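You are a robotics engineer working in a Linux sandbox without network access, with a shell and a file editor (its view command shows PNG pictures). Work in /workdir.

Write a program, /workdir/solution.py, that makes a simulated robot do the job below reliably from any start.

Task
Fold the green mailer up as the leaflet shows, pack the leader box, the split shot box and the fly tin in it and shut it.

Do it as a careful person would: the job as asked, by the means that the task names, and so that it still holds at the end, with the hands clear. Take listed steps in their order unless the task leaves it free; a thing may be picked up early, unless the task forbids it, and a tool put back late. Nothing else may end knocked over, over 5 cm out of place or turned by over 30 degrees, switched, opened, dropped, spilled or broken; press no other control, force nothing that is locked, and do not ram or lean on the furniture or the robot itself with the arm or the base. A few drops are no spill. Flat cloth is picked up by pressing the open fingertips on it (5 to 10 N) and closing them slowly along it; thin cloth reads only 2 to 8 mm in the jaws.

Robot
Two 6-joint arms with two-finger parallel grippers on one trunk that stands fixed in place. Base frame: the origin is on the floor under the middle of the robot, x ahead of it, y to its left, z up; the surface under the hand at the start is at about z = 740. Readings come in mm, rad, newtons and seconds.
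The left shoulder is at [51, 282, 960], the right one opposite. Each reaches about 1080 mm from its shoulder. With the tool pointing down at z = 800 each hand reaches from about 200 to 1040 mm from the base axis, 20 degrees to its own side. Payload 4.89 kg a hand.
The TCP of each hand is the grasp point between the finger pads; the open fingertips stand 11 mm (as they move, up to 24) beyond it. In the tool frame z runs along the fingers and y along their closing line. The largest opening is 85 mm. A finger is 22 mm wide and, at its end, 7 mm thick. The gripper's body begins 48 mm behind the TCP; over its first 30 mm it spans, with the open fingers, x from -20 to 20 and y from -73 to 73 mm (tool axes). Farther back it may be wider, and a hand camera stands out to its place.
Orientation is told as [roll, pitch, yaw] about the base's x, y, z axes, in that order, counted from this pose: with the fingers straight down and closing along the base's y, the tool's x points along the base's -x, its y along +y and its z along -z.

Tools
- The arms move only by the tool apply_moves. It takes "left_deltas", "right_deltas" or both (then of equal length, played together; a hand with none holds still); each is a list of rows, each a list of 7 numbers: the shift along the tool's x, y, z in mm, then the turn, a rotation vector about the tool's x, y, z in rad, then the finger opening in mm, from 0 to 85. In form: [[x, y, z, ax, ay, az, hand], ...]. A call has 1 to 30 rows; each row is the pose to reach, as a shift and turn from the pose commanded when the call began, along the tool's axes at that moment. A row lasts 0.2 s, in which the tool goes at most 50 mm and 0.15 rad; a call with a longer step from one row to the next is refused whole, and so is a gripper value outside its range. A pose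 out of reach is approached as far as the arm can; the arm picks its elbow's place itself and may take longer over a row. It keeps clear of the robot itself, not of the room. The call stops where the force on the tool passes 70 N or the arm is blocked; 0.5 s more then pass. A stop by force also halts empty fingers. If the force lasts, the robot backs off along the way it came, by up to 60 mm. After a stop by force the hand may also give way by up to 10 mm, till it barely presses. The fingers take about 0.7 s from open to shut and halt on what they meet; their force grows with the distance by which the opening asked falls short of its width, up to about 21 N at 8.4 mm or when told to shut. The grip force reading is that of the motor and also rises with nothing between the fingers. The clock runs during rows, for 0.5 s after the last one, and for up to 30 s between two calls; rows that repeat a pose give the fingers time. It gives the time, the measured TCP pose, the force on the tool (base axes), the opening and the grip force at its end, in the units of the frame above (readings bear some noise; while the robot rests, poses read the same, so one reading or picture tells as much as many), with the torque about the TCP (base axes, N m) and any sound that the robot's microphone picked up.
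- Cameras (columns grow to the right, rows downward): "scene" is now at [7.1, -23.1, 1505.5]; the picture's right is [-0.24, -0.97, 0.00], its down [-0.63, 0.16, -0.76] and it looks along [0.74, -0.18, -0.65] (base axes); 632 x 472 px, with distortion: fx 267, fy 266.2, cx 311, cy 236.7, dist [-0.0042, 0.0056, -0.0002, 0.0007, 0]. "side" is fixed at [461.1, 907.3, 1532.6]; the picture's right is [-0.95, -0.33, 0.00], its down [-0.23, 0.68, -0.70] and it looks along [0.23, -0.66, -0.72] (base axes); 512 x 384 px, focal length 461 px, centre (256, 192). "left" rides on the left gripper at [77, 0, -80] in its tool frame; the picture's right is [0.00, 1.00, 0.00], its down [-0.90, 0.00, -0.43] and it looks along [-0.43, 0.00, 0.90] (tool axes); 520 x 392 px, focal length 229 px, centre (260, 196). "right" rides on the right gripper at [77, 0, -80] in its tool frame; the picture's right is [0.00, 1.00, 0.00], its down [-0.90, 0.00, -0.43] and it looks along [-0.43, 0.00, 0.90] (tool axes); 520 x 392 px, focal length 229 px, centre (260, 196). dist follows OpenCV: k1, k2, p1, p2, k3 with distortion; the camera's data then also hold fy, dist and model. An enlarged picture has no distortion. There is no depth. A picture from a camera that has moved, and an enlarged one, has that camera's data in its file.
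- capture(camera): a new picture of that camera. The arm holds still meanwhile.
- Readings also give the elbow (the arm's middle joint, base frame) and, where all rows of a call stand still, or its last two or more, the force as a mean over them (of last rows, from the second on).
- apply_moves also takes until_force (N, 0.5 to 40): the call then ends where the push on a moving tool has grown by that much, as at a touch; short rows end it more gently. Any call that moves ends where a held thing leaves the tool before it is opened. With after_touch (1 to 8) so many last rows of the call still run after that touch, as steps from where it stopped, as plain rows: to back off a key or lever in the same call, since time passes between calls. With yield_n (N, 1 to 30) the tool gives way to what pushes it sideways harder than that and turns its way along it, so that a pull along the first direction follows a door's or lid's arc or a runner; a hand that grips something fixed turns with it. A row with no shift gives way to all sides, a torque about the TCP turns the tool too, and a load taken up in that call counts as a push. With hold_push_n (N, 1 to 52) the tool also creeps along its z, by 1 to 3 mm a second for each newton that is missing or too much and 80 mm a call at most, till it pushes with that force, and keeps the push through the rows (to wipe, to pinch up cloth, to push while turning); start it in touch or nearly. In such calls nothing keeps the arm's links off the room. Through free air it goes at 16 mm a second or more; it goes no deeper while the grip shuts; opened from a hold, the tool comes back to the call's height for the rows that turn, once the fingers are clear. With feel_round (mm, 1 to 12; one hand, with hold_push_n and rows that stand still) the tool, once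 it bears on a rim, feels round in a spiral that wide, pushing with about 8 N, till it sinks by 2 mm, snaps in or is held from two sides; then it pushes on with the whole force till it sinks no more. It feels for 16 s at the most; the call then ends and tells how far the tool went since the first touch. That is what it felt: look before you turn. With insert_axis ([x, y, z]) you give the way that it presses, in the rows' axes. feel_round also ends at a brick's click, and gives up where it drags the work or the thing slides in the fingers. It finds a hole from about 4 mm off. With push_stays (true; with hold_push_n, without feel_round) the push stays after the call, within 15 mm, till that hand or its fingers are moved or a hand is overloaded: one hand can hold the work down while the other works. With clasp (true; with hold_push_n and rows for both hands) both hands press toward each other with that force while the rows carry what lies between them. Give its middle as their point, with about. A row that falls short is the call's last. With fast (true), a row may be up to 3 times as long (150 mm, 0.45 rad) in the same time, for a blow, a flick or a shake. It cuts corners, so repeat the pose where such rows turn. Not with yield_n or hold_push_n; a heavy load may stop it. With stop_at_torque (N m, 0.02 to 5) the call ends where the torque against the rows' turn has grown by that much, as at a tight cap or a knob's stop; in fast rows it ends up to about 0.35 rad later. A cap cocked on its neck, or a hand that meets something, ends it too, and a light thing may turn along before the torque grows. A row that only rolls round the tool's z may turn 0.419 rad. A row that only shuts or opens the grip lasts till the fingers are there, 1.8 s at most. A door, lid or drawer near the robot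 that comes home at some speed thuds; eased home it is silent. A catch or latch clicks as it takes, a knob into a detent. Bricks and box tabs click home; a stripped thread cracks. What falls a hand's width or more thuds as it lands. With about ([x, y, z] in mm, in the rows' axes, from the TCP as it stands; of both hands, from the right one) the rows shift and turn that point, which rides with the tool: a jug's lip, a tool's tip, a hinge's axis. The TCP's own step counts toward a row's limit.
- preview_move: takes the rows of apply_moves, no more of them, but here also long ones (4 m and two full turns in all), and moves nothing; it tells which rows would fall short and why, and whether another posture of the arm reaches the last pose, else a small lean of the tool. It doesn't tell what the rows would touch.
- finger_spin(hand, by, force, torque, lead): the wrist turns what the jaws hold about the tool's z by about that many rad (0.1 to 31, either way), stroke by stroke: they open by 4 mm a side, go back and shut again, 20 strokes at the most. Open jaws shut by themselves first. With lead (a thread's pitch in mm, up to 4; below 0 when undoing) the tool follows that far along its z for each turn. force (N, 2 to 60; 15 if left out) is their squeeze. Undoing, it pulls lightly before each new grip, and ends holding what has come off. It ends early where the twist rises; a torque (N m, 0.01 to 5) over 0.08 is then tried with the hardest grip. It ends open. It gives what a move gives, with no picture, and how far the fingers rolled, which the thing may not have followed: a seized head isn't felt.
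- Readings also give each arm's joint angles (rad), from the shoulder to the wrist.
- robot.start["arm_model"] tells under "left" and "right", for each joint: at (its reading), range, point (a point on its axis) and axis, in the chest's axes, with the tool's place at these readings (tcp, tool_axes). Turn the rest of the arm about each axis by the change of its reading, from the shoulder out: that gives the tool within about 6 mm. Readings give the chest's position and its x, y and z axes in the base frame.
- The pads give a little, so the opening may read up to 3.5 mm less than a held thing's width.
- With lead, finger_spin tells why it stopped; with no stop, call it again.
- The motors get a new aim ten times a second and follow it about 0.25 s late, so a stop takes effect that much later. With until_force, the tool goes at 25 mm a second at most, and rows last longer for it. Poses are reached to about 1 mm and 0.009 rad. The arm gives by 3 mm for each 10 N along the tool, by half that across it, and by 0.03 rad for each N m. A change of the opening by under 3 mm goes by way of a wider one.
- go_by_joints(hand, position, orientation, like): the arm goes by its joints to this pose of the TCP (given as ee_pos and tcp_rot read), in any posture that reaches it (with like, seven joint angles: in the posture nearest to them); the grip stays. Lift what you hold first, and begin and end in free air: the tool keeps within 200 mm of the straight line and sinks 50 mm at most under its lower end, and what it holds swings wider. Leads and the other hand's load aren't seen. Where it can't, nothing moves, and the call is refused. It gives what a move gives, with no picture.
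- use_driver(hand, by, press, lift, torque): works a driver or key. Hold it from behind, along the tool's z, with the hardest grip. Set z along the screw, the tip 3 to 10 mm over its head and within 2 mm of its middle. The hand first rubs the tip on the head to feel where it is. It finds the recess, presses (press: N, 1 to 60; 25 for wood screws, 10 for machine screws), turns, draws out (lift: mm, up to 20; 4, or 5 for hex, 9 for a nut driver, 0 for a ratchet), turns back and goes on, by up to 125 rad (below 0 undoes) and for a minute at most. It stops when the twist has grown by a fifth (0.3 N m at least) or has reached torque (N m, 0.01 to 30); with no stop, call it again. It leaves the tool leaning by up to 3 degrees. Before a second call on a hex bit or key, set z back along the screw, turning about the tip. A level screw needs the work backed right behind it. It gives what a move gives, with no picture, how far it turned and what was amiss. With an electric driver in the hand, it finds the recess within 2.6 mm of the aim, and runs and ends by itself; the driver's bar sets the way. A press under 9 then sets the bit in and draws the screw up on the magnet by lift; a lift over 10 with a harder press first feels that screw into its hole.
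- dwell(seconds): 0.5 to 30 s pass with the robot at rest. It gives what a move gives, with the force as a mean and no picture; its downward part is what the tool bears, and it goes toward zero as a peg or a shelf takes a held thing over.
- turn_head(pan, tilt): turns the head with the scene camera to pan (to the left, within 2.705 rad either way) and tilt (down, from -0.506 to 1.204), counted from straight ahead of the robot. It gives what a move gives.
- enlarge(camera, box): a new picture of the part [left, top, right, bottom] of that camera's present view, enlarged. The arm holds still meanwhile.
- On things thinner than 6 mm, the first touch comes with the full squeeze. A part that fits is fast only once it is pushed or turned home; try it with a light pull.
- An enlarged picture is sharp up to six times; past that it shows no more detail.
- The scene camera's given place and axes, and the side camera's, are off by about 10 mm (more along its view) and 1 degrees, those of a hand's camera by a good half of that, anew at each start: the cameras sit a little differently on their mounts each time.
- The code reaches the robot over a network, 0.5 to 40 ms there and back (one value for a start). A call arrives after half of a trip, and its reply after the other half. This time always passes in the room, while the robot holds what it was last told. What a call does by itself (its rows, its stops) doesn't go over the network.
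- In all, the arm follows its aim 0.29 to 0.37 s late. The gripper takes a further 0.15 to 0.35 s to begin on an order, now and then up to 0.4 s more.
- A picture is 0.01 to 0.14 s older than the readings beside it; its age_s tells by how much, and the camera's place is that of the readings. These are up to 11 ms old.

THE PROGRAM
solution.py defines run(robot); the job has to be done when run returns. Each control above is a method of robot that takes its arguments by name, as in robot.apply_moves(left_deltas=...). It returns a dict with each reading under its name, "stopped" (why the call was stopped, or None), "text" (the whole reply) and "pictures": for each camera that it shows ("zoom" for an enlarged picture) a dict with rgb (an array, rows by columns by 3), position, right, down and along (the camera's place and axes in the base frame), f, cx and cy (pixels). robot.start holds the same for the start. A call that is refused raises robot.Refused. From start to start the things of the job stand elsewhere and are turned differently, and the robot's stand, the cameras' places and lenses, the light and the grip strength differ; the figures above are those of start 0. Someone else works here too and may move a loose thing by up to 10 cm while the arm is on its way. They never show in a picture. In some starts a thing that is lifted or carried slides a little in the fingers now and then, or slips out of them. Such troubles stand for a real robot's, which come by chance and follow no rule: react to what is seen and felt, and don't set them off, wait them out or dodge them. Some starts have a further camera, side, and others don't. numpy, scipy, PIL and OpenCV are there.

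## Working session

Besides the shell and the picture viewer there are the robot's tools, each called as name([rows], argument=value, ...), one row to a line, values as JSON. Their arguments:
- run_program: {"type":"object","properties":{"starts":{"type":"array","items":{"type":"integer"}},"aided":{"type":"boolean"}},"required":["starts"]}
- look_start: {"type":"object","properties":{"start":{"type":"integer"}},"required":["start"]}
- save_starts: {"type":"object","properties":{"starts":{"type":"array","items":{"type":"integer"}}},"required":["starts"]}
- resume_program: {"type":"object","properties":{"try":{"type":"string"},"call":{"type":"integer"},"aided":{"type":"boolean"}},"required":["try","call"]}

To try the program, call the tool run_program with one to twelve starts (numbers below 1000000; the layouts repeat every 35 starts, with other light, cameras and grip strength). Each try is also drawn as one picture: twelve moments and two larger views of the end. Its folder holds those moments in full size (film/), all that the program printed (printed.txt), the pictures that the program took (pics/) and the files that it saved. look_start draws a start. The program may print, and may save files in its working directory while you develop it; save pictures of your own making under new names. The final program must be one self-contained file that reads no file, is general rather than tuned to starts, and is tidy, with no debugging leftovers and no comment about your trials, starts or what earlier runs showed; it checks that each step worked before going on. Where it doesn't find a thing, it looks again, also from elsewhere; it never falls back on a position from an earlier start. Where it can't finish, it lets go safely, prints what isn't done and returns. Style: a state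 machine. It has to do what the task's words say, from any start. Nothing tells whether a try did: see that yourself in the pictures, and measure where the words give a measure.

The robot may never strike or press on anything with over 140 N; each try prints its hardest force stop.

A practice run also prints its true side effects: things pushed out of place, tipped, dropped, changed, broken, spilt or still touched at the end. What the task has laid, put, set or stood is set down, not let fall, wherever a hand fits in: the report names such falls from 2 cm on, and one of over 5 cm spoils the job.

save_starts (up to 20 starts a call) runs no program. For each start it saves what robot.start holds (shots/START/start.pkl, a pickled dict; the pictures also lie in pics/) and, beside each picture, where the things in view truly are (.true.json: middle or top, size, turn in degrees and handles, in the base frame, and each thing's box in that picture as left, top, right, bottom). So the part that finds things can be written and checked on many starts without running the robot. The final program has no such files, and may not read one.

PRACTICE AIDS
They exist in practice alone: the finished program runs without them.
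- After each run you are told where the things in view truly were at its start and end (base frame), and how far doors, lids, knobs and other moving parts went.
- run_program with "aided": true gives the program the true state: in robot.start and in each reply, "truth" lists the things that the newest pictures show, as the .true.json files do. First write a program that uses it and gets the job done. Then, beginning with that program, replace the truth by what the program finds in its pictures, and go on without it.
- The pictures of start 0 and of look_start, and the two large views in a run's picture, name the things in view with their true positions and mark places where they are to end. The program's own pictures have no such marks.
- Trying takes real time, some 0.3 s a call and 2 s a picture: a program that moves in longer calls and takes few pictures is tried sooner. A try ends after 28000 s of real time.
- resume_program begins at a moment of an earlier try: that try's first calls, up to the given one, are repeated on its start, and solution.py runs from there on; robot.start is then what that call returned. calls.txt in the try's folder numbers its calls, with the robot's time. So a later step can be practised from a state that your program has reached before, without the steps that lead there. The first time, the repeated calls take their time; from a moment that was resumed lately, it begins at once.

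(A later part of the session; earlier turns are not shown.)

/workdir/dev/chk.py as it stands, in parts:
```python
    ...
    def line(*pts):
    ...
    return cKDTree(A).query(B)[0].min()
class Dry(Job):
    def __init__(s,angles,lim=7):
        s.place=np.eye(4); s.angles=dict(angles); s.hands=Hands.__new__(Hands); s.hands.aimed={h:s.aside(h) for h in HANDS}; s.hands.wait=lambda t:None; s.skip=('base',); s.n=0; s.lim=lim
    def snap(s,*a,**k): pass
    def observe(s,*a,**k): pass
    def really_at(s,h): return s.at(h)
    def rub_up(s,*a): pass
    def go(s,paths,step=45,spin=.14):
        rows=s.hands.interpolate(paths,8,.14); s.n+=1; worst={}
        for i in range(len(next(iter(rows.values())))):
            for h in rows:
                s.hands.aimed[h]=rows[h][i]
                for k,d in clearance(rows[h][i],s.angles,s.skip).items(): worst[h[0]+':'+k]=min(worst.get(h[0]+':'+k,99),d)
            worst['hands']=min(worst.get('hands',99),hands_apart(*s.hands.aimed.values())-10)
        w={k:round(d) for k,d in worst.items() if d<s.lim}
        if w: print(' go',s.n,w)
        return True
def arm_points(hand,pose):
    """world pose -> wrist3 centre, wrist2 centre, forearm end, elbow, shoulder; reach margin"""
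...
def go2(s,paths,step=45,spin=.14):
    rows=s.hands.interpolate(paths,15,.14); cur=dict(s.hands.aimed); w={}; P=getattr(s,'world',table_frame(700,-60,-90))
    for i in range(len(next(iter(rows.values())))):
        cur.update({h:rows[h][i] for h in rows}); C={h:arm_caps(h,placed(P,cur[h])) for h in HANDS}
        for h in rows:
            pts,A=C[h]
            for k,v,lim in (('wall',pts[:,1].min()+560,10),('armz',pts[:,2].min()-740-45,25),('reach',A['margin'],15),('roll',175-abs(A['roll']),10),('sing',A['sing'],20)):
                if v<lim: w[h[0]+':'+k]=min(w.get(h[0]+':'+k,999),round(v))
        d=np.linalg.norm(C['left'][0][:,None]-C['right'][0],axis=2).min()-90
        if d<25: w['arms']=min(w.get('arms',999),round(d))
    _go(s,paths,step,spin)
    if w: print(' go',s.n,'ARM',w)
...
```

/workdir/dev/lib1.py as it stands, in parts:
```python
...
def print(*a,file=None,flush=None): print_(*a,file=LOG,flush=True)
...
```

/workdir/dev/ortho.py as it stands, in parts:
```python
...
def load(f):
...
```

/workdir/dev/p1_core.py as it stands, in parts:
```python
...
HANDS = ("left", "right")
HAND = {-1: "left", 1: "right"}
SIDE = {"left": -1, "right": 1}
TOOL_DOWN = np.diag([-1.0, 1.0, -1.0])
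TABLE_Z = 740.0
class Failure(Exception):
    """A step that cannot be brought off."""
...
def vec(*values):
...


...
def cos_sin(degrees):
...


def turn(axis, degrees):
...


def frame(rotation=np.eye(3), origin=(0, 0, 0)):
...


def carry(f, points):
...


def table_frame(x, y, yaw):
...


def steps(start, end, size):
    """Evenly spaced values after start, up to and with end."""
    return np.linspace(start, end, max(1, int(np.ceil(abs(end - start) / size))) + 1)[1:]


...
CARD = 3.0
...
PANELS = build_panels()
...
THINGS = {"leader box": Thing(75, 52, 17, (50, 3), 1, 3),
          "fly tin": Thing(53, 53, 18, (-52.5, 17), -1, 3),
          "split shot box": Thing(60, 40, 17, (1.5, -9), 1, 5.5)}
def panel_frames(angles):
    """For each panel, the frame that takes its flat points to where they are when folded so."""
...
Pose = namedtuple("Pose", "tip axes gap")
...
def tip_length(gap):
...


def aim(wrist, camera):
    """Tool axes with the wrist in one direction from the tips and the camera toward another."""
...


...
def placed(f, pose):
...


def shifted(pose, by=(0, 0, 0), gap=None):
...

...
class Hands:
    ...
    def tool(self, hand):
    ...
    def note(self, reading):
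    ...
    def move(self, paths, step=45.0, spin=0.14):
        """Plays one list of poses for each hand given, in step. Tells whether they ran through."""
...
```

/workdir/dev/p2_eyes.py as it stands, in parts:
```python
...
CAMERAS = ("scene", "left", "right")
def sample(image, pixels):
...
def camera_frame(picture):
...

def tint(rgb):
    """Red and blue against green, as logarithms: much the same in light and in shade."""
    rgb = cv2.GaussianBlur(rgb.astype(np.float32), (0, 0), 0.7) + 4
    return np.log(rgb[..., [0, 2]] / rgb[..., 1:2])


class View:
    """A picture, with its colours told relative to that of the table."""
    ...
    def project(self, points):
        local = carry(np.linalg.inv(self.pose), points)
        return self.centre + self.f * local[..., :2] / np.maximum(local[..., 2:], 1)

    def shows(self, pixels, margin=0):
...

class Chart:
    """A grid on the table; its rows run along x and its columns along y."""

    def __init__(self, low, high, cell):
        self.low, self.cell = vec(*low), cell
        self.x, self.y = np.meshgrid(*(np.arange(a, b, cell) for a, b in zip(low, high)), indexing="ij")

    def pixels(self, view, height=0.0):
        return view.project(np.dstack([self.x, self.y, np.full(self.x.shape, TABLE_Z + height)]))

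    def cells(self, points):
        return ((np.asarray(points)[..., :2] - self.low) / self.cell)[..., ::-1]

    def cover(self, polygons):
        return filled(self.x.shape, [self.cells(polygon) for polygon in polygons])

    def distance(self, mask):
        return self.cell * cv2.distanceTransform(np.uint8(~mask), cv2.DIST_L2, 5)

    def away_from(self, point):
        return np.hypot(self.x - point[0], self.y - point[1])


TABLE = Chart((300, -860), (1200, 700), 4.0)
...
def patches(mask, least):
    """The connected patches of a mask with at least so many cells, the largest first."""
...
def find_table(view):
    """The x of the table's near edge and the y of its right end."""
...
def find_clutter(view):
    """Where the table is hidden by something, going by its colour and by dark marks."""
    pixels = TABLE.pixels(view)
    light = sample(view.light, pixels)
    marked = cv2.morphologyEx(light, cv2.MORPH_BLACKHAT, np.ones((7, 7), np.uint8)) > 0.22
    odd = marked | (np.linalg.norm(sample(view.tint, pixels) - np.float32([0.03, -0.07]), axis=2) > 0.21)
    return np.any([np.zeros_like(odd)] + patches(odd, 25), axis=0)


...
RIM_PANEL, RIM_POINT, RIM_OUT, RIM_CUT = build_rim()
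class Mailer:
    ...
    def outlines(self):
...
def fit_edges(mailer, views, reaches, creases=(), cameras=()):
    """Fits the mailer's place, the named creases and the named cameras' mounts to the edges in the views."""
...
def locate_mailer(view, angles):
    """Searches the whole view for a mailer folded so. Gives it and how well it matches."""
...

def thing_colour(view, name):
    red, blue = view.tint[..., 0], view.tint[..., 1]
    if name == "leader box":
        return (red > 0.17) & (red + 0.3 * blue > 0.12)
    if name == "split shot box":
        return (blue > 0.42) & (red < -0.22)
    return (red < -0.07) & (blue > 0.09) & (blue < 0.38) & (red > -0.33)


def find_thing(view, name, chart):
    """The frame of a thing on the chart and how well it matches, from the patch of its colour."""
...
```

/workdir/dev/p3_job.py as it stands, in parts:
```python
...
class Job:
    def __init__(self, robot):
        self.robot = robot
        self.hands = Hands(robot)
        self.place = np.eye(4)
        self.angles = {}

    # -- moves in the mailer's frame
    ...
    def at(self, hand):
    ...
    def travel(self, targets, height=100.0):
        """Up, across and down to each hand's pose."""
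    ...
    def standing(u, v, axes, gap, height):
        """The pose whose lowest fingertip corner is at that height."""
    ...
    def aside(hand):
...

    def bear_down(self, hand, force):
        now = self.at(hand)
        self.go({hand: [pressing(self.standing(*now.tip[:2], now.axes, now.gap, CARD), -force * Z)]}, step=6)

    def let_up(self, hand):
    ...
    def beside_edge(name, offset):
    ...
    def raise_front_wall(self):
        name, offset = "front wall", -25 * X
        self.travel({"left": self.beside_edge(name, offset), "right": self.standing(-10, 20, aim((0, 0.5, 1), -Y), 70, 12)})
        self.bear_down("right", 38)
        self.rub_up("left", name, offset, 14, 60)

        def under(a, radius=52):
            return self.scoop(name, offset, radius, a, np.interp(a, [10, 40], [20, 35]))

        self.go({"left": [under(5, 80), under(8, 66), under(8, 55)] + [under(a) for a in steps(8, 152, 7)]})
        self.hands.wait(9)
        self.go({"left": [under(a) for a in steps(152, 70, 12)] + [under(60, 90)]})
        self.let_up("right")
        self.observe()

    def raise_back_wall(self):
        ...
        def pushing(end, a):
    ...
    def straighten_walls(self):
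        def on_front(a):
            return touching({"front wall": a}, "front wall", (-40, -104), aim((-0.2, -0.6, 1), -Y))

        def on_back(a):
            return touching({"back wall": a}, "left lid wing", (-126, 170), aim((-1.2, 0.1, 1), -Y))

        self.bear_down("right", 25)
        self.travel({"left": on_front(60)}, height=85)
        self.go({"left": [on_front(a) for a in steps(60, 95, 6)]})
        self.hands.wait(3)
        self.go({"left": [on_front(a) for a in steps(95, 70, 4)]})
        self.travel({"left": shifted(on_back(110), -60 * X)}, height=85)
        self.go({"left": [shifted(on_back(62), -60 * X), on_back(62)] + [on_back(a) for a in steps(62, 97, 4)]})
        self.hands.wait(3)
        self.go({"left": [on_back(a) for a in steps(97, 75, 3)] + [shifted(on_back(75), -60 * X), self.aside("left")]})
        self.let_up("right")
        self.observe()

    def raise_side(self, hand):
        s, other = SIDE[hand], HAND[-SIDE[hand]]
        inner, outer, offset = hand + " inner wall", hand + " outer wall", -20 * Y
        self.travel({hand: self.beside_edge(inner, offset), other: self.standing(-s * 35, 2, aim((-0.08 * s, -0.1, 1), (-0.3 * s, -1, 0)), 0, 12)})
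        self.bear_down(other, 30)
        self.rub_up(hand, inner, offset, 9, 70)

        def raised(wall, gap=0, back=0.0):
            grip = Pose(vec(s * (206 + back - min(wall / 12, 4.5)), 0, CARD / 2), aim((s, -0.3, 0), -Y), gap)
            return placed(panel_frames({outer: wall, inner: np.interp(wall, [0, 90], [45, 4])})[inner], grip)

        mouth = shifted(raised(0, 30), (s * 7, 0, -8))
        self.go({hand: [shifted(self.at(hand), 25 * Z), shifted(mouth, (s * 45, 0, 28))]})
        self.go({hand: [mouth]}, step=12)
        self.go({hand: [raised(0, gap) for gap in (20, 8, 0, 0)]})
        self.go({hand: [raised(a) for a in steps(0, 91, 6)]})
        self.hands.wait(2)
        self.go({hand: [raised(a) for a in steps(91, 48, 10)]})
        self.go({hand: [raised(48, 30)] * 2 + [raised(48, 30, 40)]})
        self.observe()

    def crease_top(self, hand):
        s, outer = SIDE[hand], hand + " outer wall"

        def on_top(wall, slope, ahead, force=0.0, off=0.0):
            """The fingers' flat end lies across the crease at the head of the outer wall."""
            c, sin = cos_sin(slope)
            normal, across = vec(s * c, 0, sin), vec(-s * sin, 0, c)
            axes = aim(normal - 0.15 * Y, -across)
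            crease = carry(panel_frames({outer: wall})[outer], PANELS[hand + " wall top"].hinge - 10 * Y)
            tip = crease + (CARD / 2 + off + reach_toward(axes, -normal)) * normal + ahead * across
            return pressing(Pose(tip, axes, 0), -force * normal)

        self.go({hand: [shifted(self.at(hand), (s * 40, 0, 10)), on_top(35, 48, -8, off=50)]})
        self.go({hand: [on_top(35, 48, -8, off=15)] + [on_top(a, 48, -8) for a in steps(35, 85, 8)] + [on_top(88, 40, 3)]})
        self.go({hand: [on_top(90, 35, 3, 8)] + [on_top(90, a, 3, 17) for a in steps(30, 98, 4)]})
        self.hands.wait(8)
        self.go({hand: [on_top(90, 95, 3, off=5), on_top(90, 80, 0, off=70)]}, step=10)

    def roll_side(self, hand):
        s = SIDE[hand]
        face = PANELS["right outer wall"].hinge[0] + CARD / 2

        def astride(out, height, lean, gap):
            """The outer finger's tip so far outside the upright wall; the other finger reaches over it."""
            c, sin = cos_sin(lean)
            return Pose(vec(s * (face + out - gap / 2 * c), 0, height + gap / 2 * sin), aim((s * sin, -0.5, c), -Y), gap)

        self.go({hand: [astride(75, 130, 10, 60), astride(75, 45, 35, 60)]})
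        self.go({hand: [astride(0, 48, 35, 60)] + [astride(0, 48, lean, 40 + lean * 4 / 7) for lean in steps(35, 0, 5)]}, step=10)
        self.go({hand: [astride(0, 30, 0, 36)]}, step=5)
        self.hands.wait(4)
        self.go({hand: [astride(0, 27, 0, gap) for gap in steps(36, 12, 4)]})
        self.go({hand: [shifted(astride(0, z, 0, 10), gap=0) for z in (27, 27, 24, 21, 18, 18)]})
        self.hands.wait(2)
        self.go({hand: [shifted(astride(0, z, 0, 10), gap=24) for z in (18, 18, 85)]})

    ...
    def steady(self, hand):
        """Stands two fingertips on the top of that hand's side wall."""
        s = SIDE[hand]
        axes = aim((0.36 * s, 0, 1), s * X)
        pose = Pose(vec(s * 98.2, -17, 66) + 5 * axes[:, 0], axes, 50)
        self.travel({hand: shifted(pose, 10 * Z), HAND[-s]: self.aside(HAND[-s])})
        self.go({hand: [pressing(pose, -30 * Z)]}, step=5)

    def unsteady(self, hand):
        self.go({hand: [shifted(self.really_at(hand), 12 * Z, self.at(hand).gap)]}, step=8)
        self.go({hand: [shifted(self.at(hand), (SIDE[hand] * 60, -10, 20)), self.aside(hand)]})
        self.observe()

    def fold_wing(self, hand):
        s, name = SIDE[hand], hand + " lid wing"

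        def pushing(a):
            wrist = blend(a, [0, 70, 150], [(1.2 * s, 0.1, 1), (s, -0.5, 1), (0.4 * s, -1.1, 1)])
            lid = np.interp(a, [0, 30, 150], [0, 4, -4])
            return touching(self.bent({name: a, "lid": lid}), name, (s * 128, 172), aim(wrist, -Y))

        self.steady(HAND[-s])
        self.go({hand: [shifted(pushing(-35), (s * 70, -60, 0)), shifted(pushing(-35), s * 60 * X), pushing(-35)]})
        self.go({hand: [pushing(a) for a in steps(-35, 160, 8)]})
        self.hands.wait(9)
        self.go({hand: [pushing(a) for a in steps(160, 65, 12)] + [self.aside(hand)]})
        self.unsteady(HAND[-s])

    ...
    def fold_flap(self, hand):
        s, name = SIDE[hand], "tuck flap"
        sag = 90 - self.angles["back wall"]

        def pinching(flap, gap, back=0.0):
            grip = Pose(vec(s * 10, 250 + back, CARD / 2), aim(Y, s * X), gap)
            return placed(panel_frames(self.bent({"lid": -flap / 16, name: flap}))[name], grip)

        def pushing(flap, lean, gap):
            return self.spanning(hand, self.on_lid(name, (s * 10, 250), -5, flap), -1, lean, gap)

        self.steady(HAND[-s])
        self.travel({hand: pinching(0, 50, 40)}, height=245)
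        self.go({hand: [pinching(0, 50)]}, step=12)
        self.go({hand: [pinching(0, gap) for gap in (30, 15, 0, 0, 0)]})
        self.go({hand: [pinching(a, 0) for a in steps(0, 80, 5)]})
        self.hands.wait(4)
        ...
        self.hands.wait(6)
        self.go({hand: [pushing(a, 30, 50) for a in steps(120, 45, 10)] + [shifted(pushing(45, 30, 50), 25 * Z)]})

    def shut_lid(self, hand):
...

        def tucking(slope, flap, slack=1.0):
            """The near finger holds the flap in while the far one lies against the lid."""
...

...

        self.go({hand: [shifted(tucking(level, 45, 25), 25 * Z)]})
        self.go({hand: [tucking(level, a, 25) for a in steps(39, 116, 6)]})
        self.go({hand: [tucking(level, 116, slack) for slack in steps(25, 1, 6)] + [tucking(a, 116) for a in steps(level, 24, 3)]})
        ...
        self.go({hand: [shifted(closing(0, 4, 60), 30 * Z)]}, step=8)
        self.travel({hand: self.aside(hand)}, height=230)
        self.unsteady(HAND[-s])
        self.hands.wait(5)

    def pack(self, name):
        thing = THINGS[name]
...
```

```bash
cd /workdir && cp -r dev /tmp/dev_032 && python3 - <<'E'
import re
p='dev/p2_eyes.py'; s=open(p).read()
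s=s.replace('''    odd = marked | (np.linalg.norm(sample(view.tint, pixels) - np.float32([0.03, -0.07]), axis=2) > 0.21)
    return np.any([np.zeros_like(odd)] + patches(odd, 25), axis=0)
''','''    return marked | (np.linalg.norm(sample(view.tint, pixels) - np.float32([0.03, -0.07]), axis=2) > 0.21)
''')
s=s.replace('''class Chart:''','''class Eyes:
    """Takes enlarged pictures and keeps what is learnt about the cameras."""

    def __init__(self, robot, hands):
        self.robot, self.hands = robot, hands
        self.lenses = dict(robot.start["pictures"])
        self.seats = {hand: np.linalg.inv(hands.tool(hand)) @ camera_frame(self.lenses[hand]) for hand in HANDS}
        self.mounts = {camera: np.eye(4) for camera in CAMERAS}
        self.wood = {}
        self.bare_table = Chart((600, -500), (1000, 300), 10).points().reshape(-1, 3)

    def turn_head(self, pan, tilt):
        self.hands.note(self.robot.turn_head(pan=pan, tilt=tilt))
        self.lenses["scene"] = self.robot.capture(camera="scene")["pictures"]["scene"]

    def view(self, camera, points):
        """A view that just takes in the points."""
        lens = self.lenses[camera]
        pose = self.hands.tool(camera) @ self.seats[camera] if camera in HANDS else camera_frame(lens)
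        pixels = pinhole(pose @ self.mounts[camera], lens["f"], vec(lens["cx"], lens["cy"]), points)
        size = vec(*lens["rgb"].shape[1::-1])
        low = np.clip(pixels.min(axis=0), 0, size - 40)
        high = np.clip(pixels.max(axis=0), low + 40, size)
        picture = self.robot.enlarge(camera=camera, box=[int(value) for value in (*low, *high)])["pictures"]["zoom"]
        if camera not in self.wood:
            plain = View(camera, picture, (0, 0), self.mounts)
            pixels = plain.project(self.bare_table)
            self.wood[camera] = np.median(sample(plain.tint, pixels[None, plain.shows(pixels)])[0], axis=0)
        return View(camera, picture, self.wood[camera], self.mounts)


class Chart:''')
s=s.replace('''        local = carry(np.linalg.inv(self.pose), points)
        return self.centre + self.f * local[..., :2] / np.maximum(local[..., 2:], 1)
''','''        return pinhole(self.pose, self.f, self.centre, points)
''')
s=s.replace('''def tint(rgb):''','''def pinhole(pose, f, centre, points):
    local = carry(np.linalg.inv(pose), points)
    return centre + f * local[..., :2] / np.maximum(local[..., 2:], 1)


def tint(rgb):''')
s=s.replace('''    def pixels(self, view, height=0.0):
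        return view.project(np.dstack([self.x, self.y, np.full(self.x.shape, TABLE_Z + height)]))
''','''    def points(self, height=0.0):
        return np.dstack([self.x, self.y, np.full(self.x.shape, TABLE_Z + height)])

    def pixels(self, view, height=0.0):
        return view.project(self.points(height))
''')
s=s.replace('''def thing_colour(view, name):''','''def thing_outline(name, lying):
    thing = THINGS[name]
    ring = np.column_stack(cos_sin(np.arange(0, 360, 15)))
    if thing.length > thing.width:
        ring /= abs(ring).max(axis=1, keepdims=True)
    return carry(lying, np.insert(ring * (thing.length / 2, thing.width / 2), 2, thing.height, axis=1))


def thing_colour(view, name):''')
open(p,'w').write(s)
p='dev/p1_core.py'; s=open(p).read()
s=s.replace('''def steps(start, end, size):''','''def wrapped(degrees, period=360):
    return (degrees + period / 2) % period - period / 2


def lack(value, wanted):
    return np.maximum(0, wanted - value)


def widened(points, margin):
    return np.vstack([np.reshape(points, (-1, 3)) + (i * margin, j * margin, 0) for i in (-1, 1) for j in (-1, 1)])


def steps(start, end, size):''')
open(p,'w').write(s)
E
git mv 2>/dev/null; mv dev/p3_job.py dev/p4_job.py
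cat > dev/p3_bench.py <<'E'


# ---------------------------------------------------------------- room on the table

SHOULDERS = {"left": vec(60, 420), "right": vec(60, -420)}
REACH = 890.0
BLANK_MIDDLE = vec(0, 40, 0)
WORK_HALF_WIDTH = 280.0


def blank_points(stations, points):
    """Points of the flat blank at each station: the x and y of its middle and its yaw."""
    c, s = cos_sin(stations[:, 2:])
    u, v = (np.reshape(points, (-1, 3)) - BLANK_MIDDLE).T[:2]
    return stations[:, None, :2] + np.dstack([c * u - s * v, s * u + c * v])


class Bench:
    """The table as surveyed: its near edge, its right end and the room left by what is not part of the job."""

    def __init__(self, view, mailer, things):
        self.edge, self.end = find_table(view)
        top = (TABLE.x > self.edge + 20) & (TABLE.y > self.end + 20)
        top &= TABLE.distance(TABLE.cover(mailer.outlines())) > 10
        top &= TABLE.distance(TABLE.cover([thing_outline(*thing) for thing in things.items()])) > 35
        self.room = TABLE.distance(np.any([TABLE.y < self.end] + patches(find_clutter(view) & top, 120), axis=0))
        self.bare = TABLE.points()[top & (self.room > 20)][::7]

    def room_at(self, points):
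        return sample(self.room, TABLE.cells(points))

    def crowding(self, stations, margin):
        return lack(self.room_at(blank_points(stations, RIM_POINT[RIM_CUT][::3])).min(axis=1), margin)

    def workplace(self):
        """The station at which to fold: square to the robot, on the table, with room for both arms."""
        grid = Chart((self.edge + 120, -150), (800, 100), 5)
        x, y = grid.x.ravel(), grid.y.ravel()
        stations = np.column_stack([x, y, np.full(len(x), -90)])
        cost = (self.crowding(stations, 35) ** 2 + 0.2 * abs(x - 670) + 1.5 * lack(x, self.edge + 150)
                + 0.3 * abs(y) + 3 * lack(y, self.end + 580))
        return stations[np.argmin(cost)]

    def slide_path(self, mailer, goal, things):
        """The hand and the stations that take the blank to a spot where it can be turned, and on to the goal."""
        start = vec(*carry(mailer.place, BLANK_MIDDLE)[:2], goal[2] + wrapped(mailer.yaw - goal[2]))
        spots = Chart((self.edge + 120, -300), (840, 200), 20)
        best = np.inf, None, None
        for spot in [start[:2], goal[:2], *zip(spots.x.ravel(), spots.y.ravel())]:
            corners = [start, vec(*spot, start[2]), vec(*spot, goal[2]), goal]
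            stations = np.vstack([np.linspace(a, b, 2 + int(np.linalg.norm((b - a) * (1, 1, 4)) / 20))
                                  for a, b in zip(corners, corners[1:])])
            rim, grip = blank_points(stations, RIM_POINT[RIM_CUT][::3]), blank_points(stations, (0, 0, 0))
            cost = (self.crowding(stations, 30) ** 2).sum() + lack(rim[..., 0].min(), self.edge - 30) + 2 * len(stations)
            cost += 40 * sum(np.linalg.norm(rim - lying[:2, 3], axis=2).min() < 65 for lying in things.values())
            for hand, shoulder in SHOULDERS.items():
                stretch = np.linalg.norm(grip - shoulder, axis=2).max()
                best = min(best, (cost + 0.01 * stretch + 20 * lack(REACH, stretch), hand, stations), key=lambda plan: plan[0])
        return best[1:]

    @staticmethod
    def needed_room(stations):
        """How far each spot is from the room needed to slide the blank so and to fold it at the end."""
        swept = TABLE.cover([outline for panel in PANELS.values()
                             for outline in blank_points(stations, np.insert(panel.outline, 2, 0, axis=1))])
        return np.minimum(TABLE.distance(swept) - 20, abs(TABLE.y - stations[-1, 1]) - WORK_HALF_WIDTH).astype(np.float32)

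    def parking_spot(self, name, things, stations):
        """A free place near a thing that is in the way."""
        now = things[name][:2, 3]
        hand = "left" if now[1] > stations[-1, 1] else "right"
        faults = [lack(self.needed_room(stations), 60), lack(self.room, 90), lack(TABLE.x, self.edge + 90),
                  lack(TABLE.y, self.end + 200), lack(REACH, TABLE.away_from(SHOULDERS[hand]))]
        faults += [lack(TABLE.away_from(lying[:2, 3]), 115) for other, lying in things.items() if other != name]
        best = np.argmin(TABLE.away_from(now) + sum(fault * (5 + fault) for fault in faults))
        return table_frame(TABLE.x.flat[best], TABLE.y.flat[best], -90)

    def in_the_way(self, things, stations):
        needed = self.needed_room(stations)
        return [name for name, lying in things.items() if sample(needed, TABLE.cells(thing_outline(name, lying)[None])).min() < 0]
E
cat > dev/t2.py <<'E'
import pickle,json,glob,time
exec(open('/workdir/dev/chk.py').read()); np.set_printoptions(precision=0)
T=[]
for s in range(35):
    d=pickle.load(open(f'shots/{s}/start.pkl','rb')); tr={t['name']:t for f in glob.glob(f'shots/{s}/pics/*.true.json') for t in json.load(open(f))['things']}
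    M={c:np.eye(4) for c in CAMERAS}; V=[]
    for c in CAMERAS:
        v=View(c,d['pictures'][c],(0,0),M); px=Chart((600,-500),(1000,500),10).pixels(v); ok=v.shows(px); l=sample(v.light,px)[ok]
        V.append(View(c,d['pictures'][c],np.median(sample(v.tint,px)[ok][l>np.median(l)],0),M))
    m,q=locate_mailer(V[0],{}); m=fit_edges(m,V[:1],(15,8,4)); m=fit_edges(m,V,(30,20,12,8,5,3,3),cameras=CAMERAS)
    th={n:table_frame(*tr[n]['centre'][:2],tr[n]['yaw']) for n in THINGS if n in tr}
    t0=time.time(); b=Bench(V[0],m,th); g=b.workplace(); hand,st=b.slide_path(m,g,th); way=b.in_the_way(th,st); t1=time.time()
    im=sample(d['pictures']['scene']['rgb'],TABLE.pixels(V[0])).copy(); im[b.room==0]=im[b.room==0]//2+(0,0,127)
    nr=b.needed_room(st); im[abs(nr)<3]=255
    for n in way:
        f=b.parking_spot(n,th,st); cv2.line(im,tuple(map(int,TABLE.cells(th[n][:2,3]))),tuple(map(int,TABLE.cells(f[:2,3]))),(255,0,0),1); th[n]=f@frame(turn(Z,90)); cv2.polylines(im,[np.int32(TABLE.cells(thing_outline(n,th[n])))],True,(255,0,0))
    for p in TABLE.cells(blank_points(st[-1:],RIM_POINT[RIM_CUT]))[0]: cv2.circle(im,tuple(map(int,p)),1,(0,255,0),-1)
    h2,st2=b.slide_path(m,g,th)
    print(s,f'edge {b.edge:.0f} end {b.end:.0f} yaw {wrapped(m.yaw+90):.0f} goal',g[:2]-(40,0),f'wall {g[1]-b.end:.0f}',hand[0],len(st),f'room {30-b.crowding(st,30).max():.0f}/{30-b.crowding(st,30)[0]:.0f}/{50-b.crowding(st,50)[-1]:.0f} over {b.edge-blank_points(st,RIM_POINT)[...,0].min():.0f}',[n[0] for n in way],b.in_the_way(th,st2),f'{t1-t0:.1f}s')
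    T.append(im[::-1,::-1][30:,40:])
for k,rows in enumerate([((10,11,13),(14,26,32),(33,5,7),(2,3,9))]):
    cv2.imwrite('my/a.png',np.vstack([np.hstack([T[i] for i in r]) for r in rows])[...,::-1])
E
python3 dev/t2.py
```

```text
0 edge 468 end -576 yaw -8 goal [628.   5.] wall 581 l 10 room 30/30/50 over -40 ['f', 's'] [] 0.1s
1 edge 572 end -620 yaw 8 goal [682.   0.] wall 620 r 9 room 30/30/50 over 6 ['f', 's'] [] 0.1s
2 edge 516 end -624 yaw 170 goal [631.   0.] wall 624 r 44 room 30/30/50 over 63 ['f'] [] 0.2s
3 edge 512 end -668 yaw -130 goal [632.   0.] wall 668 l 36 room 30/30/50 over 63 ['f', 's'] [] 0.2s
4 edge 468 end -572 yaw -70 goal [628.  10.] wall 582 l 25 room 30/30/48 over 43 ['l', 's'] [] 0.2s
5 edge 524 end -608 yaw -34 goal [634.   0.] wall 608 r 17 room 30/30/50 over 4 ['f'] [] 0.1s
6 edge 472 end -728 yaw -60 goal [632.   0.] wall 728 r 26 room 10/10/36 over -1 ['f', 's'] [] 0.1s
7 edge 568 end -668 yaw -124 goal [ 648. -120.] wall 548 r 41 room 14/14/32 over 43 ['l', 'f', 's'] [] 0.1s
8 edge 572 end -564 yaw 20 goal [682.  20.] wall 584 l 11 room 30/30/50 over 21 ['s'] [] 0.1s
9 edge 468 end -568 yaw -2 goal [628.  15.] wall 583 r 11 room 30/30/50 over -46 ['l', 'f'] [] 0.1s
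10 edge 416 end -672 yaw 47 goal [551.   0.] wall 672 r 25 room 30/30/38 over 4 ['f'] [] 0.2s
11 edge 472 end -664 yaw -30 goal [617. -45.] wall 619 r 13 room 30/30/36 over 9 [] [] 0.1s
12 edge 520 end -624 yaw 146 goal [630.   0.] wall 624 l 41 room 30/30/50 over 23 ['s'] [] 0.2s
13 edge 472 end -720 yaw -55 goal [632. -95.] wall 625 r 21 room 20/20/35 over -2 ['f'] [] 0.1s
14 edge 464 end -616 yaw -1 goal [614. -10.] wall 606 r 8 room 30/30/34 over 18 ['l'] [] 0.1s
15 edge 572 end -620 yaw -12 goal [682.   0.] wall 620 r 11 room 30/30/44 over 36 ['l'] [] 0.1s
16 edge 516 end -620 yaw -6 goal [631.   0.] wall 620 r 11 room 30/30/50 over -1 ['f'] [] 0.1s
17 edge 524 end -608 yaw -50 goal [634.   0.] wall 608 l 22 room 30/30/50 over 28 ['l', 's'] [] 0.1s
18 edge 568 end -612 yaw -73 goal [678.   0.] wall 612 l 21 room 30/30/50 over 67 ['f'] [] 0.1s
19 edge 568 end -620 yaw 32 goal [678.   0.] wall 620 r 16 room 30/30/50 over 13 ['f', 's'] [] 0.1s
20 edge 520 end -660 yaw -14 goal [630.   0.] wall 660 r 10 room 30/30/50 over 4 ['f', 's'] [] 0.1s
21 edge 528 end -712 yaw 25 goal [638.   0.] wall 712 r 23 room 20/20/44 over 4 ['l', 'f', 's'] [] 0.1s
22 edge 568 end -564 yaw 148 goal [678.  20.] wall 584 r 38 room 30/30/50 over 20 [] [] 0.1s
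23 edge 468 end -588 yaw 71 goal [628.   0.] wall 588 l 22 room 30/30/50 over 65 ['l'] [] 0.2s
24 edge 428 end -568 yaw 8 goal [573.  15.] wall 583 l 7 room 30/30/36 over 1 ['l'] [] 0.2s
25 edge 520 end -568 yaw -61 goal [630.  15.] wall 583 l 22 room 30/30/50 over 4 ['l', 'f', 's'] [] 0.1s
26 edge 472 end -564 yaw 20 goal [632.  20.] wall 584 l 13 room 27/27/37 over 1 ['l', 's'] [] 0.1s
27 edge 468 end -572 yaw -29 goal [628.  10.] wall 582 l 12 room 30/30/50 over 10 ['l', 's'] [] 0.1s
28 edge 524 end -572 yaw -80 goal [634.  10.] wall 582 l 27 room 30/30/50 over 23 [] [] 0.1s
29 edge 468 end -724 yaw 101 goal [628. -30.] wall 694 r 31 room 29/30/35 over 23 ['f', 's'] [] 0.2s
30 edge 512 end -608 yaw 123 goal [ 602. -120.] wall 488 r 40 room 12/12/33 over 123 ['l', 's'] [] 0.2s
31 edge 472 end -560 yaw -30 goal [632.  20.] wall 580 r 14 room 30/30/42 over -11 ['l'] [] 0.1s
32 edge 416 end -616 yaw 25 goal [606. -25.] wall 591 r 14 room 30/30/35 over 21 ['f', 's'] [] 0.2s
33 edge 568 end -664 yaw 127 goal [678.   0.] wall 664 r 33 room 26/26/50 over 43 ['f'] [] 0.1s
34 edge 568 end -572 yaw 24 goal [678.  10.] wall 582 l 13 room 30/30/50 over 41 ['l'] [] 0.1s
```

View /workdir/my/a.png

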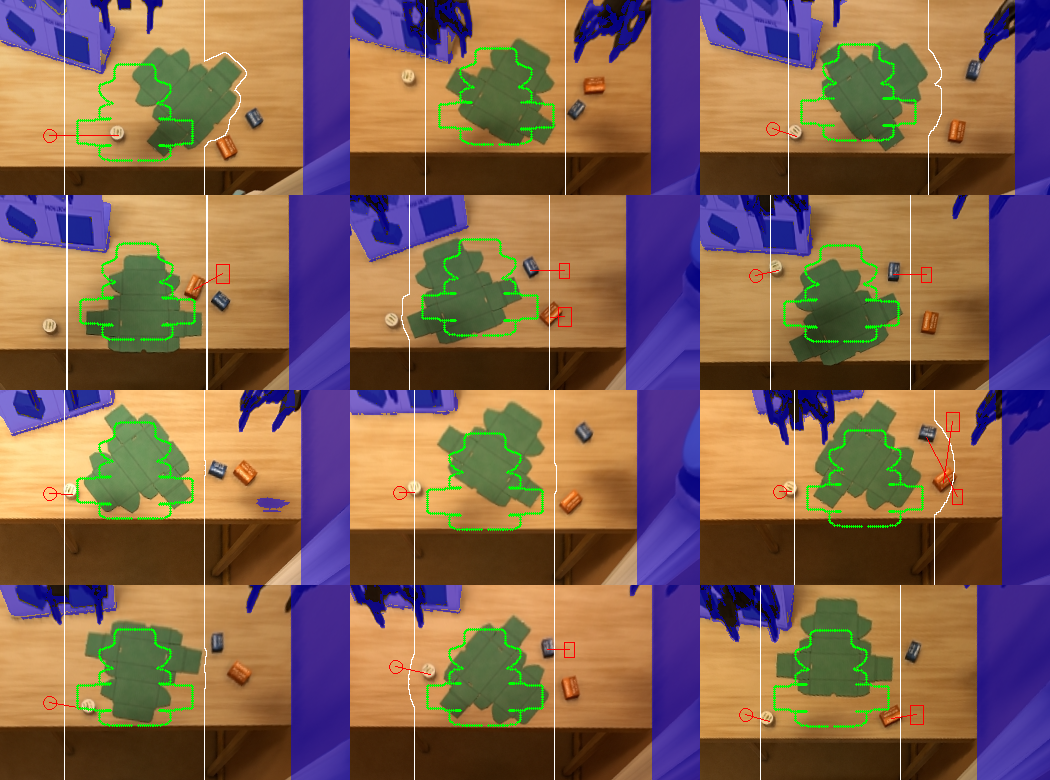

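```bash
cd /workdir && df -h . | tail -1 && python3 - <<'E'
p='dev/p3_bench.py'; s=open(p).read()
s=s.replace('''        hand = "left" if now[1] > stations[-1, 1] else "right"
''','''        hand = nearer_hand(now)
''')
s=s.replace('''def blank_points(''','''def nearer_hand(point):
    return "left" if point[1] > 0 else "right"


def hand_balls(pose):
    """Middles and radii of balls that together enclose a hand."""
    half = pose.gap / 2
    balls = np.array([(0, half + 1, 8, 10), (0, half + 3, 28, 12), (0, half + 18, 55, 18), (0, 50, 88, 25),
                      (0, 0, 110, 45), (0, 0, 170, 45), (0, 0, 230, 55), (80, 0, 125, 30), (-40, 0, 125, 25)])
    balls = np.vstack([balls * (1, side, -1, 1) for side in (-1, 1)])
    return pose.tip + balls[:, :3] @ pose.axes.T, balls[:, 3]


def blank_points(''')
s+='''
    def awkwardness(self, hand, pose, obstacles):
        """How badly a pose at the table suits: too near something, too far out, or leaning away from the robot."""
        middles, radii = hand_balls(pose)
        gaps = np.minimum(np.linalg.norm(middles[:, None] - obstacles, axis=2).min(axis=1), self.room_at(middles[None])[0])
        wrist = (pose.tip - 260 * pose.axes[:, 2])[:2]
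        return (lack((gaps - radii).min(), 15) ** 2 + 3 * lack(wrist[1], self.end + 170)
                + 3 * lack(REACH, np.linalg.norm(wrist - SHOULDERS[hand])) + 0.5 * np.linalg.norm(wrist - SHOULDERS[hand] / 3))
'''
open(p,'w').write(s)

p='dev/p4_job.py'; s=open(p).read()
s=s.replace('''        self.place = np.eye(4)
        self.angles = {}
''','''        self.eyes = Eyes(robot, self.hands)
        self.mailer = self.bench = self.goal = self.slide_plan = None
        self.things = {}

    @property
    def place(self):
        return self.mailer.place

    @property
    def angles(self):
        return self.mailer.angles
''')
s=s.replace('''    def bear_down(self''','''    @staticmethod
    def lookout(hand):
        s = SIDE[hand]
        return Pose(vec(s * 180, -70, 240), aim((0.25 * s, -0.1, 1), (s, -0.45, 0)), 85)

    def local(self, pose):
        return placed(np.linalg.inv(self.place), pose)

    @staticmethod
    def home(hand):
        return Pose(vec(480, -SIDE[hand] * 340, 1150), TOOL_DOWN, 85)

    def go_home(self):
        self.hands.move({hand: [self.home(hand)] for hand in HANDS})

    def viewpoint(self, hand, target, distance, axes):
        """The pose from which a hand's camera looks straight at the target."""
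        seat = self.eyes.seats[hand]
        return Pose(target - axes @ (seat[:3, 3] + distance * seat[:3, 2] - tip_length(85) * Z), axes, 85)

    def view(self, camera, margin=30):
        return self.eyes.view(camera, widened(np.vstack(self.mailer.outlines()), margin))

    def overview(self):
        self.go_home()
        return self.eyes.view("scene", Chart((400, -800), (1200, 640), 20).points().reshape(-1, 3))

    def find_things(self, view):
        edge, end = find_table(view)
        for name in THINGS:
            lying, match = find_thing(view, name, Chart((edge, end), (1060, 580), 2.0))
            if match > 0.25:
                self.things[name] = lying

    def survey(self):
        view = self.overview()
        mailer, match = locate_mailer(view, {})
        if match < 0.7:
            raise Failure("the flat mailer is not to be seen")
        self.mailer = fit_edges(mailer, [view], (15, 8, 4, 3))
        if self.goal is None:
            hand = nearer_hand(self.place[:2, 3])
            self.hands.move({hand: [self.viewpoint(hand, carry(self.place, BLANK_MIDDLE), 400, TOOL_DOWN)]})
            self.mailer = fit_edges(self.mailer, [view, self.view(hand, 60)], (30, 20, 12, 8, 5, 3, 3), cameras=("scene", hand))
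        self.find_things(view)
        self.bench = Bench(view, self.mailer, self.things)
        self.eyes.bare_table = self.bench.bare
        if self.goal is None:
            self.goal = self.bench.workplace()
        self.slide_plan = self.bench.slide_path(self.mailer, self.goal, self.things)

    def slide(self):
        """Draws the mailer over the table under two fingertips."""
        hand, stations = self.slide_plan
        swing = stations[-1, 2] - stations[0, 2]
        grip = Pose(CARD * Z, aim(Z, -Y if abs(swing) < 90 else np.sign(swing) * X), 76)
        self.travel({hand: shifted(grip, 12 * Z), HAND[-SIDE[hand]]: self.local(self.home(HAND[-SIDE[hand]]))}, height=150)
        self.bear_down(hand, 15)
        origins = blank_points(stations, (0, 0, 0))[:, 0]
        path = [self.local(placed(table_frame(*origin, yaw), self.at(hand))) for origin, yaw in zip(origins, stations[:, 2])]
        self.go({hand: path})
        self.let_up(hand)
        self.go({hand: [shifted(self.at(hand), 120 * Z)]})

    def calibrate(self):
        """Finds how the cameras sit on their mounts from views of the flat blank."""
        self.go_home()
        views = [self.view("scene")]
        for hand, s in SIDE.items():
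            for wrist, camera in ((Z, (s, 0.1, 0)), ((0.25 * s, -0.1, 1), (s, -0.45, 0)), ((0, -0.3, 1), -Y), ((0.2 * s, 0, 1), (-s, -0.1, 0))):
                self.go({hand: [self.viewpoint(hand, BLANK_MIDDLE, 330, aim(wrist, camera))] * 3, HAND[-s]: [self.local(self.home(HAND[-s]))]})
                views.append(self.view(hand))
            self.go_home()
        self.mailer = fit_edges(self.mailer, views, (20, 12, 8, 5, 3, 3, 2), cameras=CAMERAS)
        return views

    def observe(self):
        self.travel({hand: self.lookout(hand) for hand in HANDS})
        return [self.view(camera) for camera in CAMERAS]

    def bear_down(self''')
s=s.replace('''        self.observe()
''','')
s=s.replace('''        self.bear_down("right", 25)
        self.travel({"left": on_front(60)}, height=85)
''','''        self.travel({"left": on_front(60), "right": self.standing(175, -5, aim((0, -0.1, 1), -Y), 76, 12)})
        self.bear_down("right", 25)
''')
s=s.replace('''    def raise_side(self, hand):
        s, other = SIDE[hand], HAND[-SIDE[hand]]
''','''    def hold_base(self, hand, pose):
        """Takes one hand to a pose while the other holds the base down."""
        s, other = SIDE[hand], HAND[-SIDE[hand]]
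        self.travel({hand: pose, other: self.standing(-s * 35, 2, aim((-0.08 * s, -0.1, 1), (-0.3 * s, -1, 0)), 0, 12)})
        self.bear_down(other, 30)

    def raise_side(self, hand):
        s = SIDE[hand]
''')
s=s.replace('''        self.travel({hand: self.beside_edge(inner, offset), other: self.standing(-s * 35, 2, aim((-0.08 * s, -0.1, 1), (-0.3 * s, -1, 0)), 0, 12)})
        self.bear_down(other, 30)
''','''        self.hold_base(hand, self.beside_edge(inner, offset))
''')
s=s.replace('''        self.go({hand: [raised(48, 30)] * 2 + [raised(48, 30, 40)]})
''','''        self.go({hand: [raised(48, 30)] * 2 + [raised(48, 30, 45)]})
        self.let_up(HAND[-s])
''')
s=s.replace('''        self.go({hand: [shifted(self.at(hand), (s * 40, 0, 10)), on_top(35, 48, -8, off=50)]})
''','''        self.hold_base(hand, on_top(35, 48, -8, off=75))
''')
s=s.replace('''on_top(90, 80, 0, off=70)]}, step=10)
''','''on_top(90, 80, 0, off=70)]}, step=10)
        self.go({hand: [self.aside(hand)]})
        self.let_up(HAND[-s])
''')
s=s.replace('''        self.go({hand: [astride(75, 130, 10, 60), astride(75, 45, 35, 60)]})
''','''        self.hold_base(hand, astride(75, 130, 10, 60))
        self.go({hand: [astride(75, 45, 35, 60)]})
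''')
s=s.replace('''[shifted(pushing(45, 30, 50), 25 * Z)]})
''','''[shifted(pushing(45, 30, 50), 40 * Z)]})
        self.go({hand: [self.lookout(hand)]})
        self.unsteady(HAND[-s])
''')
s=s.replace('''        self.go({hand: [shifted(tucking(level, 45, 25), 25 * Z)]})
''','''        self.steady(HAND[-s])
        self.travel({hand: shifted(tucking(level, 45, 25), 25 * Z)}, height=235)
''')
s=s.replace('''        self.travel({hand: self.aside(hand)}, height=230)
''','''        self.travel({hand: self.lookout(hand)}, height=230)
''')
s=s.replace('''        self.travel({hand: shifted(pose, 10 * Z), HAND[-s]: self.aside(HAND[-s])})
''','''        self.travel({hand: shifted(pose, 10 * Z)})
''')
s=s.replace('''        self.go({hand: [shifted(self.at(hand), (SIDE[hand] * 60, -10, 20)), self.aside(hand)]})
''','''        self.go({hand: [shifted(self.at(hand), (SIDE[hand] * 40, -20, 30))]})
''')
i=s.index('    def pack(self, name):')
s=s[:i]+'''    def grasp(self, name):
        """The hand, and the frame of the thing with its y away from the hand's camera, for taking it off the table."""
        thing, lying = THINGS[name], self.things[name]
        hand = nearer_hand(lying[:2, 3])
        obstacles = np.vstack([self.mailer.rim(RIM_CUT, RIM_POINT[RIM_CUT])]
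                              + [thing_outline(*other) for other in self.things.items() if other[0] != name])
        ways = [lying @ frame(turn(Z, a)) for a in range(90, 450, 180 if thing.length > thing.width else 10)]
        return hand, min(ways, key=lambda way: self.bench.awkwardness(hand, placed(way, self.grip(name, 24)), obstacles))

    def grip(self, name, slack):
        return shifted(self.standing(0, -4, aim((0, -0.29, 1), -Y), 0, THINGS[name].grip), gap=THINGS[name].width + slack)

    def look_closely(self, hand, name, margin):
        """Finds a thing anew with a hand's camera. Tells whether it was there."""
        middle = self.things[name][:2, 3]
        chart = Chart(middle - margin, middle + margin, margin / 150)
        lying, match = find_thing(self.eyes.view(hand, widened(self.things[name][:3, 3] + 9 * Z, margin)), name, chart)
        if match > 0.4:
            self.things[name] = lying
        return match > 0.4

    def pick_up(self, name):
        for _ in range(5):
            hand, way = self.grasp(name)
            self.travel({hand: shifted(self.local(placed(way, self.grip(name, 24))), 95 * Z)})
            if not (self.look_closely(hand, name, 160) and self.look_closely(hand, name, 65)):
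                self.find_things(self.overview())
            elif np.linalg.norm((self.things[name] - way)[:2, 3]) < 25:
                break
        else:
            raise Failure(f"the {name} is not to be found")
        hand, way = self.grasp(name)
        grips = [self.local(placed(way, self.grip(name, slack))) for slack in (24, 10, 0, -12, -12)]
        self.go({hand: [shifted(grips[0], 30 * Z)]})
        self.go({hand: grips}, step=10)
        self.go({hand: [shifted(grips[-1], 23 * Z)]}, step=10)
        return hand

    def park(self, name):
        spot = self.bench.parking_spot(name, self.things, self.slide_plan[1])
        hand = self.pick_up(name)
        laid = self.local(placed(spot, self.grip(name, -12)))
        self.go({hand: [shifted(laid, 23 * Z)]}, step=25)
        self.go({hand: [laid] + [shifted(laid, gap=laid.gap + 30)] * 3}, step=10)
        self.go({hand: [shifted(self.at(hand), 100 * Z)]})
        self.things[name] = spot @ frame(turn(Z, 90))

    def pack(self, name):
        thing = THINGS[name]
        edge = vec(-thing.high_side * thing.width / 2, 0, 0)
        tilt = turn(Y, -17 * thing.high_side)
        laid = placed(frame(tilt, vec(*thing.berth, CARD + 0.5) + edge - tilt @ edge), self.grip(name, -12))
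        back = -laid.axes[:, 2] * (1, 0.3, 1)
        hand = self.pick_up(name)
        self.travel({hand: Pose(vec(SIDE[hand] * 250, -40, 100), laid.axes, laid.gap)}, height=25)
        self.travel({hand: shifted(laid, 20 * Z + 70 * back)})
        self.go({hand: [shifted(laid, 20 * Z), laid]}, step=10)
        self.go({hand: [shifted(laid, gap=thing.width + 6)] * 3})
        self.go({hand: [shifted(laid, by, thing.width + 6) for by in (10 * Z, 10 * Z + 85 * back)]}, step=12)
'''
open(p,'w').write(s)

p='dev/chk.py'; s=open(p).read()
s=s.replace("class Dry(Job):\n","class Dry(Job):\n    place=angles=None\n").replace("{h:s.aside(h) for h in HANDS}","{h:s.lookout(h) for h in HANDS}").replace("    def observe(s,*a,**k): pass\n","    def view(s,*a,**k): pass\n")
s=s.replace("pts[:,1].min()+560,10","pts[:,1].min()-P[1,3]+535,0")
open(p,'w').write(s)
E
cat > dev/t3.py <<'E'
exec(open('/workdir/dev/chk.py').read())
import sys
def side(h,o,t,i): return {h+' outer wall':o,h+' wall top':t,h+' inner wall':i}
SEQ=[(('raise_front_wall',),{'front wall':88}),(('raise_back_wall',),{'back wall':86}),(('fold_ears','right'),{'right front ear':90,'right back ear':90}),(('fold_ears','left'),{'left front ear':90,'left back ear':90}),(('straighten_walls',),{})]
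for h in ('right','left'): SEQ+=[(('raise_side',h),side(h,48,0,23)),(('crease_top',h),side(h,52,52,25)),(('roll_side',h),side(h,90,93,87)),(('seat_tab',h),{})]
SEQ+=[(('fold_wing','right'),{'right lid wing':97}),(('fold_wing','left'),{'left lid wing':97}),(('fold_flap','left'),{'tuck flap':65}),(('shut_lid','left'),{'lid':91,'tuck flap':88})]
d=Dry({},float(sys.argv[3])); d.world=table_frame(float(sys.argv[1]),float(sys.argv[2]),-90); L=d.lim
_g=Dry.go
def go3(s,*a,**k):
    s.lim=L if s.n<1 else -99; _g(s,*a,**k)
Dry.go=go3
for st,res in SEQ:
    print(*st); d.n=0 if st[0]!='seat_tab' else 1; getattr(d,st[0])(*st[1:]); d.angles.update(res)
    if st[0]!='roll_side': d.n=-1; d.observe()
E
python3 dev/t3.py 550 0 8 | tr '\n' ' '; echo; python3 dev/t3.py 690 -20 -99 | tr '\n' ' '
```

```text
/dev/vda        252G  1.7G   80G   3% /
raise_front_wall raise_back_wall fold_ears right fold_ears left straighten_walls raise_side right  go 3 ARM {'r:wall': -27}  go 4 ARM {'r:wall': -20} crease_top right  go 1 ARM {'r:wall': -1} roll_side right seat_tab right raise_side left crease_top left roll_side left seat_tab left fold_wing right  go 3 ARM {'r:wall': -8} fold_wing left fold_flap left shut_lid left 
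raise_front_wall raise_back_wall fold_ears right fold_ears left straighten_walls raise_side right  go 3 ARM {'r:wall': -34}  go 4 ARM {'r:wall': -26} crease_top right  go 1 ARM {'r:wall': -3} roll_side right seat_tab right raise_side left crease_top left roll_side left seat_tab left fold_wing right  go 3 ARM {'r:wall': -9} fold_wing left fold_flap left shut_lid left 
```

```bash
cd /workdir && python3 - <<'E'
exec(open('/workdir/dev/chk.py').read())
s=1; P=table_frame(680,15,-90)
for slant in (-0.5,-0.3,0,0.3):
  for a in (45,50):
    def raised(wall, gap=0, back=0.0):
        grip = Pose(vec(s * (206 + back - min(wall / 12, 4.5)), 0, CARD / 2), aim((s, slant, 0), -Y), gap)
        return placed(panel_frames({'right outer wall': wall, 'right inner wall': np.interp(wall, [0, 90], [a, 4])})['right inner wall'], grip)
    mouth = shifted(raised(0, 30), (s * 7, 0, -8))
    print(slant,a,[round(arm_points('right',placed(P,p))['E'][1]-15) for p in (shifted(mouth,(45,0,28)),shifted(mouth,(25,0,25)),mouth,raised(0),raised(48,30,45))], mouth.tip)
E
```

```text
-0.5 45 [-519, -504, -485, -480, -384] [202.   0.  20.]
-0.5 50 [-506, -490, -471, -465, -373] [199.   0.  23.]
-0.3 45 [-529, -514, -494, -489, -388] [202.   0.  20.]
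-0.3 50 [-515, -499, -479, -474, -377] [199.   0.  23.]
0 45 [-539, -523, -502, -497, -391] [202.   0.  20.]
0 50 [-523, -507, -486, -481, -380] [199.   0.  23.]
0.3 45 [-537, -520, -498, -493, -387] [202.   0.  20.]
0.3 50 [-521, -504, -482, -476, -375] [199.   0.  23.]
```

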